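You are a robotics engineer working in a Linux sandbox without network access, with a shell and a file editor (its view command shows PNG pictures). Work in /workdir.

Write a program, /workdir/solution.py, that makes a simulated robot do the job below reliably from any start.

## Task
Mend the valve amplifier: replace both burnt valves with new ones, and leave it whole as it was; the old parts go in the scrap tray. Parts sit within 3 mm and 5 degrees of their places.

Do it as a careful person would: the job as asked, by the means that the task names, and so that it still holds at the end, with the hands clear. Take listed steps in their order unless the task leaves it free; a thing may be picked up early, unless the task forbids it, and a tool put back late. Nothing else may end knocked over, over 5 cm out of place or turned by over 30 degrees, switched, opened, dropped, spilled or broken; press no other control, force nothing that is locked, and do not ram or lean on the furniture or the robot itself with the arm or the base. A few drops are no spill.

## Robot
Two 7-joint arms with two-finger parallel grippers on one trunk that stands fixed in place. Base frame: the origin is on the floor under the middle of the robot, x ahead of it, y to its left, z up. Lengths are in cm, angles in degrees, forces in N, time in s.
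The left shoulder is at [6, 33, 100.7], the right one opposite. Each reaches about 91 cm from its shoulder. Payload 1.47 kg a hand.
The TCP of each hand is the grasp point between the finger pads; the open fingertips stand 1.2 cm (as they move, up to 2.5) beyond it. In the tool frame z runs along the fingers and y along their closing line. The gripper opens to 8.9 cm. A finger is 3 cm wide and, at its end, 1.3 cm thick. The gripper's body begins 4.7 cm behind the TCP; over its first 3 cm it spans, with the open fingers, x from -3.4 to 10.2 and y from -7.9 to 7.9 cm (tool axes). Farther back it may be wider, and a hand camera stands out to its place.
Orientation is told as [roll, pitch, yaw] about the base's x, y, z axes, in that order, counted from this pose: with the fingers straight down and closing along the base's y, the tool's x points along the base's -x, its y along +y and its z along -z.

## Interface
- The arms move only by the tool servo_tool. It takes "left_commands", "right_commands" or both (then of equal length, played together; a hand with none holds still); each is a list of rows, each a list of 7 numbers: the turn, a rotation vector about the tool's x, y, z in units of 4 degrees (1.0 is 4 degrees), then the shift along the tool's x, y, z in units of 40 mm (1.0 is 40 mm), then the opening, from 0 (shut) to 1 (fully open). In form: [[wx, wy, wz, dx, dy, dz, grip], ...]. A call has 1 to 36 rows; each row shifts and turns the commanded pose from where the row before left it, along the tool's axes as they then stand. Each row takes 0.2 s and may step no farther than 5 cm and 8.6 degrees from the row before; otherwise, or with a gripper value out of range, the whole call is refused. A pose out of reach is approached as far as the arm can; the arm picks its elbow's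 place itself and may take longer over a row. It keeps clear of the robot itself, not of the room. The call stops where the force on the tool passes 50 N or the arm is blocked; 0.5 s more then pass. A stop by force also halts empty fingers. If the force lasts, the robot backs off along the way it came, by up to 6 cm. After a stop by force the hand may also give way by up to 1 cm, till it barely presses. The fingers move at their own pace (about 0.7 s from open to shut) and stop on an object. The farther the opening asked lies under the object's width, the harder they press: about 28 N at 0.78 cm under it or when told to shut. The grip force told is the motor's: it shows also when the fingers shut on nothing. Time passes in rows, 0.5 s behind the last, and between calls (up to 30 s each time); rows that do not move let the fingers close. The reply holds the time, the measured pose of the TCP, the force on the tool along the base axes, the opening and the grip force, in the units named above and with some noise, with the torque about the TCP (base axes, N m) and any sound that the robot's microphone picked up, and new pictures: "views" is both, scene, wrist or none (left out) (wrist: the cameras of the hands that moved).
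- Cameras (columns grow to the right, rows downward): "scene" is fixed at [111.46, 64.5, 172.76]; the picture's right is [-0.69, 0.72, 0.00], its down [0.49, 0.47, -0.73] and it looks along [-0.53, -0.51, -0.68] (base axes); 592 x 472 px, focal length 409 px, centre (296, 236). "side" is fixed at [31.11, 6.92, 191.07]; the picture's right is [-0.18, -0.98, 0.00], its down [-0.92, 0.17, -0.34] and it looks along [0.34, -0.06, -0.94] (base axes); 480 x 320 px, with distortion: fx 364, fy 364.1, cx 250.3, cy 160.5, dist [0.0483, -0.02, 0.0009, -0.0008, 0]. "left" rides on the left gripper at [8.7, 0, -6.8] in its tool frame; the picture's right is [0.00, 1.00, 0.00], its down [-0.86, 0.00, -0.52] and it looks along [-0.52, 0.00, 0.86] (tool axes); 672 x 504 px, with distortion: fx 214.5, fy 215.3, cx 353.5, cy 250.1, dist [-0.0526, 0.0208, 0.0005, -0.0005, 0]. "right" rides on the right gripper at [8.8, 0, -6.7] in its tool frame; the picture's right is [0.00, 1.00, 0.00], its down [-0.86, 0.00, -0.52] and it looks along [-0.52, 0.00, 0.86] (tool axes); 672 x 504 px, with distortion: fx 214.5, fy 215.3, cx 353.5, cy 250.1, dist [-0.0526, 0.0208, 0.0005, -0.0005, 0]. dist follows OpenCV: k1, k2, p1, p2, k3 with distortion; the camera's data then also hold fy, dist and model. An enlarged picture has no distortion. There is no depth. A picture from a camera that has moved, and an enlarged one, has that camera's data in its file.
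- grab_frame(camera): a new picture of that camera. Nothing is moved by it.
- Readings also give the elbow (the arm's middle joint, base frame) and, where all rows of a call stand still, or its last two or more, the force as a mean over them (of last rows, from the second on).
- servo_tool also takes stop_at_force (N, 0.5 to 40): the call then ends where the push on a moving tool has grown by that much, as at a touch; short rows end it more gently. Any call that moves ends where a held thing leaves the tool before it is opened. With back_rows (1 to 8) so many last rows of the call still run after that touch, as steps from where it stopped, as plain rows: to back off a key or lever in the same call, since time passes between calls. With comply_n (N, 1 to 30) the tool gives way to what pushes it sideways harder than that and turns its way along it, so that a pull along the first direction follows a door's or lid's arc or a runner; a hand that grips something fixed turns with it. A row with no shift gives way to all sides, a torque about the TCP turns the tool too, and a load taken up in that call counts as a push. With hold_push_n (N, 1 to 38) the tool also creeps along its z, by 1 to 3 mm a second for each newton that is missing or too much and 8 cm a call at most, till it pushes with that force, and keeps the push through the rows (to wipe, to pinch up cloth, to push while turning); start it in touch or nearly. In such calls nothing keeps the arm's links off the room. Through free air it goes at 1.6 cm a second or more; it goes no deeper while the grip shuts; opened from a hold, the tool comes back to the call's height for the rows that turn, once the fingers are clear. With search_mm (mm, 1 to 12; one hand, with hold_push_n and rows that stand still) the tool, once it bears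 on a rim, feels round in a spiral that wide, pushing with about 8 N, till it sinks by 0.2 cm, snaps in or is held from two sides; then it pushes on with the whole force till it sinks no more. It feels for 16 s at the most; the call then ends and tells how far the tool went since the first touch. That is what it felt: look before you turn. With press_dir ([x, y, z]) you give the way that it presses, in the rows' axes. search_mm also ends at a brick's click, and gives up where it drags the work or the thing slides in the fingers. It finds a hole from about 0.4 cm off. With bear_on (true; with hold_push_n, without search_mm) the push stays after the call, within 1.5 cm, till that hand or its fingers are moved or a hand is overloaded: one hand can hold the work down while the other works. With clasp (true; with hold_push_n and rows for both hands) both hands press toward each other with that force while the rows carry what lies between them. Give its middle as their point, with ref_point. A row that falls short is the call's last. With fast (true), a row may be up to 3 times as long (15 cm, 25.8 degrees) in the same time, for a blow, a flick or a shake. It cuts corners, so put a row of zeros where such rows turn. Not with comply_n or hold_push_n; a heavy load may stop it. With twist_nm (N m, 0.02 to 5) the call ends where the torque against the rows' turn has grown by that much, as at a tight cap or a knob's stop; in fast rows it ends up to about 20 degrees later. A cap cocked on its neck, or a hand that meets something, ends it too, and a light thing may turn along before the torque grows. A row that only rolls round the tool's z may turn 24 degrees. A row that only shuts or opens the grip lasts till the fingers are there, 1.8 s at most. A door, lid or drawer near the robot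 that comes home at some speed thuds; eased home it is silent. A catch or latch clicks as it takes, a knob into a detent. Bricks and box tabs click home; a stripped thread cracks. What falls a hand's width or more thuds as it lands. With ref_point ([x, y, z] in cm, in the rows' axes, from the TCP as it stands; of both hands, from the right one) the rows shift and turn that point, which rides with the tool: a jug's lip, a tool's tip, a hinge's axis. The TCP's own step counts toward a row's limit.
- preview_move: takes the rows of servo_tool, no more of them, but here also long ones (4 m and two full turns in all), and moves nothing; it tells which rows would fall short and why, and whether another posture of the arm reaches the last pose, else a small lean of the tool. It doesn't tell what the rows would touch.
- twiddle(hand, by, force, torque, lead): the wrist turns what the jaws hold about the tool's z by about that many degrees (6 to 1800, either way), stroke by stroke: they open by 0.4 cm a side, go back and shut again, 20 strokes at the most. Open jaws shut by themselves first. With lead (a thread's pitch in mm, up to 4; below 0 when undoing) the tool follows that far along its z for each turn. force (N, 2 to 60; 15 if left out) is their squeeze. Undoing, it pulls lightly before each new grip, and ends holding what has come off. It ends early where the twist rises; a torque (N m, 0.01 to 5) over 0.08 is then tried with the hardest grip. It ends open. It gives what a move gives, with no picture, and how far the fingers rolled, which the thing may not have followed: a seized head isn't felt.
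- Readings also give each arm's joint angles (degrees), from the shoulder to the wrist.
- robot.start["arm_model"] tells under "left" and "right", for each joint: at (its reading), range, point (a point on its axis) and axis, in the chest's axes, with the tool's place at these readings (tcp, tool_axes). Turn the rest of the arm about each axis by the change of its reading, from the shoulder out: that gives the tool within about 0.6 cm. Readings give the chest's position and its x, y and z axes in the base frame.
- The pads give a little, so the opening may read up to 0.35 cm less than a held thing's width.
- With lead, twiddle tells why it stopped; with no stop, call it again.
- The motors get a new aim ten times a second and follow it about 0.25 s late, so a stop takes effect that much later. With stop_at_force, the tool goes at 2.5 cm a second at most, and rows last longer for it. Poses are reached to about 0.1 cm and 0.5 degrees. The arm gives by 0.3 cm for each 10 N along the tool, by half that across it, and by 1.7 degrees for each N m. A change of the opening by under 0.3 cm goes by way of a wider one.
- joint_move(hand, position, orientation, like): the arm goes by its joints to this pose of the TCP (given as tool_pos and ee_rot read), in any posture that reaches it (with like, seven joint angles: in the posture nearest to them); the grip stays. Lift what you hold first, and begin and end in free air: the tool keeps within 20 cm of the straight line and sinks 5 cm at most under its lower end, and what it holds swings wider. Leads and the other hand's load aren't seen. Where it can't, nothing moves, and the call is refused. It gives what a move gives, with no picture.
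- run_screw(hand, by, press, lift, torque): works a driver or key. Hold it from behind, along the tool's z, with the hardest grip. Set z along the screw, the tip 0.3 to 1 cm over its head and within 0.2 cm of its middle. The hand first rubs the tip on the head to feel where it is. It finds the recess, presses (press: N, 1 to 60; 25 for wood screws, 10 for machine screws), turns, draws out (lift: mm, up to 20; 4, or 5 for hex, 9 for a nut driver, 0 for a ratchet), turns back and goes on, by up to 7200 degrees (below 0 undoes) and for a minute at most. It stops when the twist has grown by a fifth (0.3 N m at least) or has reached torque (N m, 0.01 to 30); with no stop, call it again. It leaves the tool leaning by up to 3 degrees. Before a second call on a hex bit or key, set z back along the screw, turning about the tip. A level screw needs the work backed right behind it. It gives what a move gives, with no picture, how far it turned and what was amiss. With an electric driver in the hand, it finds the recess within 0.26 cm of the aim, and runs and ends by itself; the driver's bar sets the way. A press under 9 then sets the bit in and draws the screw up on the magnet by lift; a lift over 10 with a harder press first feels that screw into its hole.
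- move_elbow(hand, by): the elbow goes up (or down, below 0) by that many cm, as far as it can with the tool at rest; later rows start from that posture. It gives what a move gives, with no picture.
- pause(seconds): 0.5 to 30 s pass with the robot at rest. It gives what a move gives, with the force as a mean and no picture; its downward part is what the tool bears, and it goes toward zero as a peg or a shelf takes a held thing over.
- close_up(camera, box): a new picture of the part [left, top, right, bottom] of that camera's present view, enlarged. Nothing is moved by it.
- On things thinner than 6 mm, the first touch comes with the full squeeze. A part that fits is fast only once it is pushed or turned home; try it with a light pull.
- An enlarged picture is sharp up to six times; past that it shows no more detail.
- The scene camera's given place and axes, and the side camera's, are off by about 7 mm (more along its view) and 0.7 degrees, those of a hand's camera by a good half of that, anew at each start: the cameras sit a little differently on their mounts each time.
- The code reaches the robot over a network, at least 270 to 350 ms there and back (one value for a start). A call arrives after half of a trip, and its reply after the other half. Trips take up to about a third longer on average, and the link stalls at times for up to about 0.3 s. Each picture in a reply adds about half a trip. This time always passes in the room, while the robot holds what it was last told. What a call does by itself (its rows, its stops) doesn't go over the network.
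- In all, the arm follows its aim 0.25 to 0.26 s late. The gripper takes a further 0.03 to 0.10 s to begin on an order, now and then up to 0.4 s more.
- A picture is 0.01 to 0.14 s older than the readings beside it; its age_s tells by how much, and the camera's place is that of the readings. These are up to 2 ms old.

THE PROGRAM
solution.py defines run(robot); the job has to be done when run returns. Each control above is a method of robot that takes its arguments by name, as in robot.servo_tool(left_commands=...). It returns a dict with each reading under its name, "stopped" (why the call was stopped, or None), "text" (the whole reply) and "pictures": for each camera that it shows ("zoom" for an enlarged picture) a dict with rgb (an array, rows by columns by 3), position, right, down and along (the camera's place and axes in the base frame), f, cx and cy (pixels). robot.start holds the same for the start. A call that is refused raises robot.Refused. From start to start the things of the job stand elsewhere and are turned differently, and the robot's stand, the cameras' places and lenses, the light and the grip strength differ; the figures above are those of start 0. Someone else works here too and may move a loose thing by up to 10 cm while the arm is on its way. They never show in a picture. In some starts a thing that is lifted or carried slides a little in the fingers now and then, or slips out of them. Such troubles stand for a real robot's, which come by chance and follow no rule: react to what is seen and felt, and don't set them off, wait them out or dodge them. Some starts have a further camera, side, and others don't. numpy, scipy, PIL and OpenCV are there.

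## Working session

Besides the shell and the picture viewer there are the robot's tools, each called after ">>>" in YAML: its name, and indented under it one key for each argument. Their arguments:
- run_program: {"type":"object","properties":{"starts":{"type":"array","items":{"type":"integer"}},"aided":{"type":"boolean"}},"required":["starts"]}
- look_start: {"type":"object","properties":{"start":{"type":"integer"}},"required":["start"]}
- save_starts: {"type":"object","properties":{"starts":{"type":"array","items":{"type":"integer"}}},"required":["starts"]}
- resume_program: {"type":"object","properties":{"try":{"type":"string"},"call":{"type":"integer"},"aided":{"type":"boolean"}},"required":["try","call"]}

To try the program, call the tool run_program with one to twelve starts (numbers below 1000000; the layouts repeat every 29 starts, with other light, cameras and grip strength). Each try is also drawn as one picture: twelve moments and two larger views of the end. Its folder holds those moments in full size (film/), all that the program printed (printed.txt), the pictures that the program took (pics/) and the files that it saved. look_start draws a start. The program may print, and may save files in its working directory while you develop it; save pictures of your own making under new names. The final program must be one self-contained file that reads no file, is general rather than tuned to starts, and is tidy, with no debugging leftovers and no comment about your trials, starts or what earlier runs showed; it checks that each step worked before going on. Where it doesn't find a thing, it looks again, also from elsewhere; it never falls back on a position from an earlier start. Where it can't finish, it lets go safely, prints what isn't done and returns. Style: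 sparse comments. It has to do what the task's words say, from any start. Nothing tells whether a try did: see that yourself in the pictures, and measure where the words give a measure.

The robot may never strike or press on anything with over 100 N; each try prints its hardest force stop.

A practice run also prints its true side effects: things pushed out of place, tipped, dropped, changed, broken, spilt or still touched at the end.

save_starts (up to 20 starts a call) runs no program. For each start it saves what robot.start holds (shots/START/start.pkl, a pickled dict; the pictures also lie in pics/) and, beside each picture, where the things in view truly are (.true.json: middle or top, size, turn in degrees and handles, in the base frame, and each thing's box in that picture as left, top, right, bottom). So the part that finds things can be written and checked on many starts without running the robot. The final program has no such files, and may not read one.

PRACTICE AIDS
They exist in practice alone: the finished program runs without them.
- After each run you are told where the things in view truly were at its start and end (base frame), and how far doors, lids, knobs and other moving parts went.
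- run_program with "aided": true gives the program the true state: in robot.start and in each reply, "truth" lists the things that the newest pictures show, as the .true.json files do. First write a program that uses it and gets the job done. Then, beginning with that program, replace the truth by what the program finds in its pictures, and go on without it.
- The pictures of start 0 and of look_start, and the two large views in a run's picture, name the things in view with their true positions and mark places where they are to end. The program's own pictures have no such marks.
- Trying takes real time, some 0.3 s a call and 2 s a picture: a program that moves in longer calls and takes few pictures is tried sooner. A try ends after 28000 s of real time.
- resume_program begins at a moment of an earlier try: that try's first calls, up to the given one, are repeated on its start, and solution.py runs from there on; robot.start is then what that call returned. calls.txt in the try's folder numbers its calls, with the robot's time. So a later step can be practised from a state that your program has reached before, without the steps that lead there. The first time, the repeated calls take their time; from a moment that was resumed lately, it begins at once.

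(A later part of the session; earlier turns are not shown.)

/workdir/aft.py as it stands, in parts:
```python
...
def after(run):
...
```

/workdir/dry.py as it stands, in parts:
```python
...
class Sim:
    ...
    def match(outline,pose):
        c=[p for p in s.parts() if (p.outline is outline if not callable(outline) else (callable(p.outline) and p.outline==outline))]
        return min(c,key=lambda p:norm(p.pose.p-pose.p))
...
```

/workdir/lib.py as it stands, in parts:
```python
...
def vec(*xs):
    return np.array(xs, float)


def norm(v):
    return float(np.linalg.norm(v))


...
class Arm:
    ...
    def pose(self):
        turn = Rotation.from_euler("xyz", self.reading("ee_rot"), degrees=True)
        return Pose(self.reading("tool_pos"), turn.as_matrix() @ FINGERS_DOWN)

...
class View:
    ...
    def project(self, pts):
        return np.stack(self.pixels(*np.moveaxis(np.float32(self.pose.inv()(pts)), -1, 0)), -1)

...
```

```bash
cd /workdir && for s in 1 2 4 5 8 9 11 13; do echo "== $s"; grep -e DROP -e LANDED -e '!!' runs/026_start$s/log.txt | sed -e 's/  */ /g' | cut -c1-200 | uniq; done
```

```text
== 1
# DROP cage [57.86 -4.24 91.1 ] yaw -0.1 tilt 0.4 az -85 [-1.91 7.77 16.15]
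# !! taking the cage off: the cage slipped out of the fingers 
# LANDED [([-2.8, 8.2, 13.1], -85.0, 23)] ERR [-0.03 -0.03 -0.13] true yaw -85.0 tilt 23
# DROP cage [58.48 -0.34 91.09] yaw -0.4 tilt 0.7 az -85 [-1.29 11.68 16.14]
# !! putting the cage back: the cage slipped out of the fingers 
# LANDED [([-0.6, 12.9, 11.3], -100.0, 20)] lost
# !! putting the cage back: the cage was not found 
# LANDED [([-0.6, 12.9, 11.3], -100.0, 20)] ERR [ 0.37 -0.05 -0.19] true yaw -100.0 tilt 20
# DROP cage [58.85 1.68 91.07] yaw -0.9 tilt 1.0 az -80 [-0.98 13.68 16.12]
# !! taking the cage off: the cage slipped out of the fingers 
# LANDED [([14.8, 11.6, 3.7], -94.0, 115)] lost
# !! taking the cage off: the cage was not found 
# LANDED [([14.8, 11.6, 3.7], -94.0, 115)] lost
# !! taking the cage off: the cage was not found 
# LANDED [([14.8, 11.6, 3.7], -94.0, 115)] lost
# !! taking the cage off: the cage was not found 
== 2
# DROP burnt valve [ 58.59 -17.95 88.64] yaw -140.5 tilt 0.1 az 50 [ -1.19 -10.96 13.7 ]
# !! scrapping burnt valve 2: the burnt valve slipped out of the fingers 
# LANDED [([2.2, -27.6, 3.3], 117.0, 114), ([-4.4, -27.2, 5.0], -150.0, 0)] ERR [ 1.27 25.05 3.92] true yaw -150.0 tilt 0
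# !! scrapping burnt valve 2: the burnt valve is not where it was 
# LANDED [([2.2, -27.6, 3.3], 117.0, 114), ([-4.4, -27.2, 5.0], -150.0, 0)] ERR [-0.16 0.2 -1.12] true yaw 117.0 tilt 114
# DROP new valve [58.57 11.27 86.87] yaw 169.5 tilt 0.0 az -5 [-1.2 18.26 11.94]
# !! fitting new valve 1: the new valve slipped out of the fingers 
# LANDED [([-6.2, 36.9, 4.6], -26.0, 0), ([7.1, 24.8, 1.7], -129.0, 92)] ERR [ 0.14 -0.04 -0.17] true yaw -129.0 tilt 92
# DROP new valve [55.82 2.72 93.02] yaw 138.0 tilt 0.0 az -21 [-4.22 9.67 18.08]
# !! fitting new valve 2: the new valve slipped out of the fingers 
# LANDED [([-4.3, 10.8, 10.1], -63.0, 0), ([-3.4, -7.6, 9.0], -13.0, 0)] ERR [-0. 0.07 -0.14] true yaw -63.0 tilt 0
== 4
# DROP cage [56.61 3.92 91.02] yaw 0.1 tilt 0.4 az -91 [-3.16 5.88 15.96]
# !! taking the cage off: the cage slipped out of the fingers 
# LANDED [([-3.9, 8.2, 13.0], -88.0, 23)] ERR [-0.01 -0.04 -0.02] true yaw -88.0 tilt 23
# DROP cage [56.61 7.81 91.1 ] yaw 0.0 tilt 0.6 az -74 [-3.16 9.77 16.04]
# !! putting the cage back: the cage slipped out of the fingers 
# LANDED [([-25.3, 7.3, -71.7], 43.0, 90)] lost
# !! putting the cage back: the cage was not found 
# LANDED [([-25.3, 7.3, -71.7], 43.0, 90)] lost
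# !! putting the cage back: the cage was not found 
# LANDED [([-25.3, 7.3, -71.7], 43.0, 90)] lost
# !! putting the cage back: the cage was not found 
== 5
# DROP cage [51.54 8.2 91. ] yaw -0.3 tilt 0.9 az -87 [-3.32 10.2 16.04]
# !! taking the cage off: the cage slipped out of the fingers 
# LANDED [([-3.5, 8.2, 13.1], -89.0, 23)] ERR [ 0.05 -0.06 -0.06] true yaw -89.0 tilt 23
# DROP cage [51.59 2.07 90.88] yaw -0.3 tilt 0.3 az -73 [-3.26 4.07 15.92]
# !! putting the cage back: the cage slipped out of the fingers 
# LANDED [([-4.0, 8.3, 13.1], -95.0, 23)] ERR [ 0.03 -0.02 -0.09] true yaw -95.0 tilt 23
# !! taking the cage off: the cage slipped out of the fingers 
# LANDED [([-3.2, 0.1, 11.2], -90.0, 0)] ERR [-0.01 -0.05 -0.07] true yaw -90.0 tilt 0
# DROP cage [51.59 2.09 90.88] yaw -0.1 tilt 0.3 az -88 [-3.24 4.08 15.92]
# !! taking the cage off: the cage slipped out of the fingers 
# LANDED [([-3.2, -0.0, 11.2], -90.0, 0)] ERR [-0.05 -0.04 -0.04] true yaw -90.0 tilt 0
# DROP cage [51.49 7.51 91.16] yaw -0.2 tilt 0.6 az -63 [-3.34 9.5 16.2 ]
# !! putting the cage back: the cage slipped out of the fingers 
# LANDED [([15.4, 13.6, 3.7], -95.0, 119)] lost
# !! putting the cage back: the cage was not found 
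# LANDED [([15.4, 13.6, 3.7], -95.0, 119)] lost
# !! putting the cage back: the cage was not found 
# LANDED [([15.4, 13.6, 3.7], -95.0, 119)] lost
# !! putting the cage back: the cage was not found 
== 8
# DROP burnt valve [ 51.05 -19.23 87.85] yaw -142.5 tilt 0.1 az 49 [ -3.76 -17.19 12.85]
# !! scrapping burnt valve 1: the burnt valve slipped out of the fingers 
# LANDED [([-3.2, -2.0, 8.9], -90.0, 0), ([-37.0, -23.0, -73.4], 81.0, 92)] lost
# !! scrapping burnt valve 1: the burnt valve was not found 
# LANDED [([-3.2, -2.0, 8.9], -90.0, 0), ([-37.0, -23.0, -73.4], 81.0, 92)] lost
# !! scrapping burnt valve 1: the burnt valve was not found 
# LANDED [([-3.2, -2.0, 8.9], -90.0, 0), ([-37.0, -23.0, -73.4], 81.0, 92)] lost
# !! scrapping burnt valve 1: the burnt valve was not found 
== 9
# DROP cage [47.18 -3.15 90.84] yaw 0.1 tilt 0.3 az -89 [-2.6 3.84 15.82]
# !! taking the cage off: the cage slipped out of the fingers 
# LANDED [([0.6, 1.3, 12.8], -90.0, 52)] ERR [-0.06 -0.04 -0.1 ] true yaw -90.0 tilt 52
# !! taking the cage off: the cage is not between the fingers 
# LANDED [([0.6, 1.3, 12.8], -90.0, 52)] ERR [ 0.06 -0.02 -0.17] true yaw -90.0 tilt 52
# !! taking the cage off: the left hand was stopped: stopped in row 8 (left hand): the force on the tool changed by as much as was asked; the commanded pose now lies on the row's line, as far along as
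# !! taking the cage off: the cage is not between the fingers 
== 11
# DROP burnt valve [56.59 -9.54 88.11] yaw -120.0 tilt 0.2 az -120 [-3.24 -7.55 13.11]
# !! scrapping burnt valve 1: the burnt valve slipped out of the fingers 
# LANDED [([-3.2, -2.0, 8.9], -90.0, 0), ([-3.2, -7.5, 9.0], -97.0, 0)] ERR [-0. 0.02 0.09] true yaw -97.0 tilt 0
# DROP burnt valve [ 59.67 -18.35 87.81] yaw -152.7 tilt 0.0 az -136 [ -0.16 -16.36 12.8 ]
# !! scrapping burnt valve 2: the burnt valve slipped out of the fingers 
# LANDED [([-0.0, -15.8, 4.5], -131.0, 0), ([-4.6, -27.3, 4.9], -110.0, 0)] ERR [-0.02 0.01 0.03] true yaw -131.0 tilt 0
# DROP new valve [51.01 9.02 87.78] yaw 173.8 tilt 0.1 az 177 [-8.82 11.01 12.78]
# !! fitting new valve 1: the new valve slipped out of the fingers 
# LANDED [([-40.1, 30.6, -73.4], -120.0, 92), ([1.0, 27.5, 4.5], 120.0, 0)] lost
# !! fitting new valve 1: the new valve was not found 
# LANDED [([-40.1, 30.6, -73.4], -120.0, 92), ([1.0, 27.5, 4.5], 120.0, 0)] lost
# !! fitting new valve 1: the new valve was not found 
# LANDED [([-40.1, 30.6, -73.4], -120.0, 92), ([1.0, 27.5, 4.5], 120.0, 0)] lost
# !! fitting new valve 1: the new valve was not found 
== 13
# DROP burnt valve [ 61.18 -15.51 89.14] yaw -124.5 tilt 0.1 az 58 [ -3.65 -13.54 14.15]
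# !! scrapping burnt valve 1: the burnt valve slipped out of the fingers 
# LANDED [([-3.2, -2.0, 8.9], -90.0, 0), ([-2.2, -20.8, 2.0], 69.0, 92)] ERR [ 0.05 -0.12 -0.04] true yaw 69.0 tilt 92
# DROP new valve [65.99 7.51 93.6 ] yaw 90.0 tilt 0.0 az -90 [ 1.16 9.49 18.6 ]
# !! fitting new valve 1: the new valve slipped out of the fingers 
# LANDED [([-7.8, 34.6, 4.5], 90.0, 0), ([-12.1, 15.5, 1.6], 42.0, 92)] lost
# !! fitting new valve 1: the new valve was not found 
# LANDED [([-7.8, 34.6, 4.5], 90.0, 0), ([-12.1, 15.5, 1.6], 42.0, 92)] ERR [ 9.08 -22.6 7.5 ] true yaw 42.0 tilt 92
# !! fitting new valve 1: the new valve is not where it was 
# LANDED [([-7.8, 34.6, 4.5], 90.0, 0), ([-12.1, 15.5, 1.6], 42.0, 92)] ERR [ 9.13 -17.75 7.4 ] true yaw 42.0 tilt 92
# !! fitting new valve 1: the new valve is not between the fingers 
```

```bash
cd /workdir && grep -n -A70 'DROP new valve' runs/026_start13/log.txt | sed -e 's/  */ /g' | cut -c1-150 | head -90; cat aft.py; cat rp.py; cat cap.py
```

```text
182:# DROP new valve [65.99 7.51 93.6 ] yaw 90.0 tilt 0.0 az -90 [ 1.16 9.49 18.6 ]
183-# TRUTH power valve [55.4, 15.8, 76.6] yaw -145.0 tilt 92
184- 138 t244 L servo10 [65.1 3.62 96.2 ] az -90 tl 12 w 4.34 F[0 0 1] J3 4 J7 -70 sw 3.5 heard: thud
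185-# TRUTH power valve [52.7, 13.5, 76.6] yaw 42.0 tilt 92
186- 139 t245 L servo1 [65.11 3.64 96.19] az -90 tl 12 w 0.02 F[ 0 0 -1] J3 4 J7 -70 sw 3.5 
187-# !! fitting new valve 1: the new valve slipped out of the fingers 
188- 140 t247 L servo1 [65.11 3.64 96.19] az -90 tl 12 w 4.42 F[0 0 0] J3 4 J7 -70 sw 3.5 
189-# == fitting new valve 1 
190- 141 t248 L servo1 [65.11 3.64 96.19] az -90 tl 12 w 8.88 F[0 0 1] J3 4 J7 -70 sw 3.5 
191- 142 t250 L servo2 [65.02 3.58 98.98] az -90 tl 12 w 8.88 F[ 0 -1 0] J3 4 J7 -69 sw 3.6 
192- 143 t251 L servo3 [ 65.52 1.11 101.97] az 262 tl 10 w 8.88 F[0 0 1] J3 5 J7 -72 sw 3.0 
193- 144 t252 L pause [ 65.49 1.08 101.86] az 262 tl 10 w 8.88 F[-1 1 0] J3 5 J7 -72 sw 3.0 
194- 145 pic grab_frame
195- 146 t255 L joint [ 63.67 5.17 101.96] az -26 tl 25 w 8.88 F[0 0 0] J3 -2 J7 -1 sw 4.2 
196- 147 t257 L pause [ 63.7 5.22 101.91] az -26 tl 25 w 8.88 F[0 0 0] J3 -2 J7 -1 sw 4.2 
197- 148 pic grab_frame
198- 149 t260 L joint [ 66.22 7.62 101.48] az 64 tl 5 w 8.88 F[0 0 0] J3 -2 J7 88 sw 2.9 
199- 150 t262 L pause [ 66.22 7.61 101.48] az 64 tl 5 w 8.88 F[ 0 -1 0] J3 -2 J7 88 sw 2.9 
200- 151 pic grab_frame
201-# candidate [52.47 13. 76.59] yaw 180.0 tilt 91.5 az -39 0.17
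202-# candidate [48.93 2.41 76.56] yaw 90.0 tilt 92.0 az -88 0.12
203-# candidate [61.76 -4.15 83.69] yaw 0.0 tilt 0.0 az 0 0.28
204-# candidate [50.41 13. 76.47] yaw -90.0 tilt 91.7 az 124 0.12
205-# candidate [61.84 -9.23 84.31] yaw 0.0 tilt 0.0 az 0 0.28
206-# candidate [61.76 -4.16 83.69] yaw 0.0 tilt 0.0 az 0 0.28
207- 152 t270 L joint [ 49.49 3.2 100.76] az -35 tl 25 w 8.88 F[0 1 1] J3 1 J7 -1 sw 6.8 
208- 153 t272 L pause [ 49.5 3.15 100.78] az -35 tl 25 w 8.88 F[0 0 0] J3 1 J7 -1 sw 6.8 
209- 154 pic grab_frame
210- 155 t275 L joint [49.63 2.77 99.62] az 237 tl 0 w 8.88 F[ 0 0 -1] J3 3 J7 -88 sw 4.3 
211- 156 t276 L pause [49.64 2.76 99.65] az 237 tl 0 w 8.88 F[0 0 0] J3 3 J7 -88 sw 4.3 
212- 157 pic grab_frame
213- 158 t281 L joint [58.38 22.59 99.67] az 77 tl 0 w 8.88 F[0 0 1] J3 -3 J7 88 sw 4.7 
214- 159 t282 L pause [58.38 22.57 99.68] az 77 tl 0 w 8.88 F[ 0 -1 0] J3 -3 J7 88 sw 4.7 
215- 160 pic grab_frame
216- 161 t286 L joint [49.87 26.91 99.78] az -9 tl 25 w 8.88 F[0 0 0] J3 0 J7 -2 sw 6.5 
217- 162 t287 L pause [49.89 26.89 99.81] az -9 tl 25 w 8.88 F[-1 0 0] J3 0 J7 -2 sw 6.5 
218- 163 pic grab_frame
219- 164 t290 L joint [54.82 27.41 99.65] az 266 tl 0 w 8.88 F[1 0 0] J3 -5 J7 -88 sw 4.9 
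220- 165 t292 L pause [54.8 27.4 99.64] az 266 tl 0 w 8.88 F[-1 0 0] J3 -5 J7 -88 sw 4.9 
221- 166 pic grab_frame
222- 167 t295 L joint [51.56 54.27 99.83] az 24 tl 25 w 8.88 F[0 0 0] J3 -0 J7 -1 sw 23.7 
223- 168 t296 L pause [51.57 54.26 99.84] az 24 tl 25 w 8.88 F[1 0 0] J3 -0 J7 -1 sw 23.7 
224- 169 pic grab_frame
225-# candidate [100.03 42.27 76.39] yaw 90.0 tilt 92.0 az -95 0.15
226-# candidate [99.13 40.88 76.65] yaw 90.0 tilt 92.0 az -103 0.15
227-# candidate [83. 66.68 76.47] yaw -90.0 tilt 92.0 az 94 0.21
228-# candidate [64.36 83.16 76.61] yaw -90.0 tilt 92.0 az 82 0.14
229-# candidate [60.83 49.4 76.53] yaw 180.0 tilt 92.0 az -12 0.18
230-# candidate [53.84 91.46 76.54] yaw 0.0 tilt 91.4 az 135 0.18
231-# candidate [53. 13.66 76.48] yaw 90.0 tilt 91.5 az -49 0.24
232-# candidate [88. 40.2 76.54] yaw -180.0 tilt 91.9 az 19 0.14
233-# candidate [92.5 24.04 76.48] yaw -90.0 tilt 92.0 az 84 0.1
234-# candidate [64.06 72.28 76.62] yaw -90.0 tilt 92.0 az 79 0.2
235-# candidate [87.49 45.12 76.41] yaw 180.0 tilt 91.9 az 17 0.13
236-# candidate [88.23 57.13 76.6 ] yaw -0.0 tilt 92.0 az -176 0.19
237-# candidate [77.29 81.84 76.65] yaw -90.0 tilt 91.9 az 71 0.26
238-# candidate [76.5 27.9 76.44] yaw -90.0 tilt 92.0 az 79 0.07
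239-# candidate [59.15 25.28 76.59] yaw 180.0 tilt 91.9 az 22 0.17
240-# LANDED [([-7.8, 34.6, 4.5], 90.0, 0), ([-12.1, 15.5, 1.6], 42.0, 92)] lost
241-# !! fitting new valve 1: the new valve was not found 
242- 170 t315 L servo1 [51.57 54.25 99.84] az 24 tl 25 w 4.45 F[ 0 -1 0] J3 -0 J7 -1 sw 23.7 
243-# == fitting new valve 1 
244- 171 t316 L servo1 [51.57 54.25 99.84] az 24 tl 25 w 8.88 F[-1 -1 0] J3 -0 J7 -1 sw 23.7 
245- 172 t319 L joint [ 65.4 1.08 101.81] az 262 tl 10 w 8.88 F[0 0 0] J3 1 J7 -73 sw 2.9 
246- 173 t321 L pause [ 65.48 1.18 101.81] az 262 tl 10 w 8.88 F[0 0 0] J3 1 J7 -73 sw 2.9 
247- 174 pic grab_frame
248- 175 t324 L joint [ 63.72 5.24 101.92] az -26 tl 25 w 8.88 F[ 0 -1 0] J3 -1 J7 -1 sw 4.2 
249- 176 t325 L pause [ 63.72 5.21 101.85] az -26 tl 25 w 8.88 F[0 0 0] J3 -1 J7 -2 sw 4.2 
250- 177 pic grab_frame
251- 178 t328 L joint [ 66.23 7.58 101.51] az 64 tl 5 w 8.88 F[ 0 0 -1] J3 -2 J7 88 sw 2.9 
252- 179 t330 L pause [ 66.22 7.55 101.51] az 64 tl 5 w 8.88 F[ 0 -1 0] J3 -2 J7 88 sw 2.9 
"""Views taken after the first survey of a run, with the bench as the present code finds it (cached)."""
import lib,rp,pickle,os,copy,sys,time
from lib import *
lib._S['path']='/tmp/aft%d.log'%os.getpid()
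def after(run):
    rb=rp.Replay(run); job=Job(rb); c='cap/aft_'+os.path.basename(run)+'.pkl'; b=job.bench
    if os.path.exists(c): job.bench,job.left.camera,job.right.camera,rb.k=pickle.load(open(c,'rb')); job.left.bench=job.right.bench=job.bench
    else:
        job.find_amp_and_tray(); job.find_new_valves(); pickle.dump((job.bench,job.left.camera,job.right.camera,rb.k),open(c,'wb'))
    out=[]
    for i in sorted(rb.file):
        n,k,r=rb.replies[i]
        if i<rb.k: continue
        h=job.left if k['camera']=='left' else job.right
        h.readings.update({a:x for a,x in rb.replies[i-1][2].items() if a.startswith(('left_','right_'))}); r=rb.reply(i); h.readings.update({a:x for a,x in r.items() if a.startswith(('left_','right_'))})
        out.append((i+1,n,View(list(r['pictures'].values())[0],h),r.get('truth',[])))
    return job,out
def drops(run):
    L=open(run+'/log.txt').read().split('\n'); res=[]
    for k,l in enumerate(L):
        if l.startswith('# DROP'):
            p=np.array(l[l.index('[')+1:l.index(']')].split(),float); n=int(next(x for x in L[k:] if x[:4].strip().isdigit()).split()[0]); res.append((n,p,l.split()[2]))
    return res
"""Offline replay of a recorded run through the present code."""
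import lib, pickle, glob, os, util, sys, time
from lib import *
from PIL import Image
class End(BaseException): pass
class Replay:
    class Refused(Exception): pass
    def __init__(s,path,until=None):
        d=pickle.load(open(path+'/replay.pkl','rb')); s.start=d['start']; s.replies=d['replies']; s.k=0; s.until=until or len(s.replies)
        files=[f for f in sorted(glob.glob(path+'/pics/*.png'),key=lambda f:int(os.path.basename(f).split('_')[0])) if not os.path.basename(f).startswith('000_')]
        s.file={}
        for i,(n,k,r) in enumerate(s.replies):
            if r.get('pictures'): s.file[i]=files.pop(0)
    def reply(s,i):
        n,k,r=s.replies[i]; r=dict(r)
        if i in s.file: r['pictures']={c:dict(p,rgb=np.array(Image.open(s.file[i]).convert('RGB'))) for c,p in r['pictures'].items()}
        return r
    def __getattr__(s,name):
        def f(**k):
            if s.k>=s.until or s.replies[s.k][0]!=name: raise End(f'call {s.k+1}: {name}')
            s.k+=1; return s.reply(s.k-1)
        return f
def replay(path,until=None):
    lib._S['path']='/tmp/replay.log'; lib._S['n']=0
    rb=Replay(path,until); job=Job(rb)
    try: job.run()
    except End as e: print('ended at',e)
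    return job
def drawmap(b,extra=()):
    im=np.dstack([b.clutter*20,b.bare*120,b.clutter*0]).astype(np.uint8)
    for part in b.parts():
        i=np.round((part.pose(part.skin)[:,:2]-(b.XS[0],b.YS[0]))/.5).astype(int); im[i[:,0],i[:,1],2]=255
    for p in extra:
        i=np.round((p[:2]-(b.XS[0],b.YS[0]))/.5).astype(int); im[i[0],i[1]]=255
    return im[::-1,::-1].repeat(3,0).repeat(3,1)
"""Capture (view, state) at each look of a run, replayed through the run's own solution.py."""
import sys,importlib.util,pickle,copy,os,glob,numpy as np
from PIL import Image
def capture(path):
    spec=importlib.util.spec_from_file_location('old',path+'/solution.py'); M=importlib.util.module_from_spec(spec); spec.loader.exec_module(M)
    import rp
    M._S['path']='/tmp/cap%d.log'%os.getpid()
    rb=rp.Replay(path); job=M.Job(rb); out=[]; P=lambda p:(p.p.copy(),p.R.copy())
    def state():
        b=job.bench
        return dict(desk=b.desk,parts=[(type(p).__name__,p.name,P(p.pose),p.in_hand,p.on_amp) for p in [b.amp,b.tray,b.cage]+b.burnt+b.new if p],bare=np.packbits(b.bare),clutter=b.clutter.astype(np.float16))
    def wrap(cls,name):
        f=getattr(cls,name)
        def g(self,*a,**k):
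            hand=self if cls is M.Hand else a[0]; k0=rb.k; before=state(); b=job.bench
            part=a[0] if name=='locate' else hand.load
            idx=([b.amp,b.tray,b.cage]+b.burnt+b.new).index(part) if part else None
            r=f(self,*a,**k)
            calls=[i for i in range(k0,rb.k) if i in rb.file]
            if calls: out.append(dict(kind=name,call=calls[0],side=hand.side,camera=P(hand.camera),before=before,after=state(),part=idx,result=r is not False and r is not None,
                 readings={k:v for k,v in rb.replies[calls[0]][2].items() if k.startswith(('left_','right_'))} or dict(hand.readings),pic=list(rb.replies[calls[0]][2]['pictures'].values())[0],file=rb.file[calls[0]],truth=rb.replies[calls[0]][2].get('truth')))
            return r
        setattr(cls,name,g)
    for n in ('locate','look_at_load','look_at_amp','survey'): wrap(M.Hand,n)
    wrap(M.Hand,'look_at_tray')
    try: job.run()
    except rp.End as e: print('ended at',e)
    start={k:v for k,v in rb.start.items()}
    pickle.dump(dict(start=start,looks=out,run=path),open('cap/'+os.path.basename(path)+'.pkl','wb')); print(path,len(out))
class Rb: pass
def looks(name,*kinds):
    """Yields (record, view, bench, hand) with the present code."""
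    import lib
    d=pickle.load(open('cap/'+name+'.pkl','rb')); rb=Rb(); rb.start=d['start']
    for r in d['looks']:
        if kinds and r['kind'] not in kinds: continue
        b=lib.Bench(); st=r['before']; b.desk=st['desk']; b.bare=np.unpackbits(st['bare'])[:b.bare.size].reshape(b.bare.shape)>0; b.clutter=st['clutter'].astype(np.float32); allp=[]
        for cls,nm,pose,ih,oa in st['parts']:
            p=getattr(lib,cls)(nm,lib.Pose(*pose),oa); p.in_hand=ih; allp.append(p)
        if allp: b.amp,b.tray,b.cage=allp[:3]; b.burnt=allp[3:5]; b.new=allp[5:]
        h=lib.Hand(rb,r['side'],dict(rb.start),b); h.readings.update(r['readings']); h.camera=lib.Pose(*r['camera'])
        v=lib.View(dict(r['pic'],rgb=np.array(Image.open(r['file']).convert('RGB'))),h)
        r['obj']=allp[r['part']] if r['part'] is not None else None
        r['posts']=[lib.Pose(*p[2]) for p in r['after']['parts']]
        yield r,v,b,h
if __name__=='__main__':
    for p in sys.argv[1:]: capture(p)
```

```bash
cd /workdir && cat > tl.py <<'EOF'
import aft,lib,sys
from lib import *
from PIL import Image
job,out=aft.after('runs/026_start13')
vs=[(i,v) for i,n,v,t in out if 145<=i<=169 and n=='grab_frame']
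p=vec(52.7,13.5,76.6); ims=[]
for i,v in vs:
    u=v.project(p).astype(int); print(i,u,norm(v.pose.p-p))
    im=np.pad(v.rgb,((100,100),(100,100),(0,0)))
    if 0<u[0]<672 and 0<u[1]<504:
        ims.append(cv2.resize(im[u[1]+50:u[1]+150,u[0]+50:u[0]+150],(300,300),interpolation=cv2.INTER_CUBIC))
while len(ims)%4: ims.append(ims[0]*0)
Image.fromarray(np.vstack([np.hstack(ims[k:k+4]) for k in range(0,len(ims),4)])).save('v/m1.png')
EOF
python3 tl.py
```

```text
145 [430 274] 40.44277160906419
148 [334 332] 39.95630904137182
151 [254 207] 37.02442356853305
154 [285 276] 36.78660837759001
157 [368 254] 35.772803131433434
160 [326 251] 35.62741335371621
163 [430 225] 35.29154200662828
166 [356  64] 30.36019888891255
169 [568 348] 53.82918949556808
```

View /workdir/v/m1.png

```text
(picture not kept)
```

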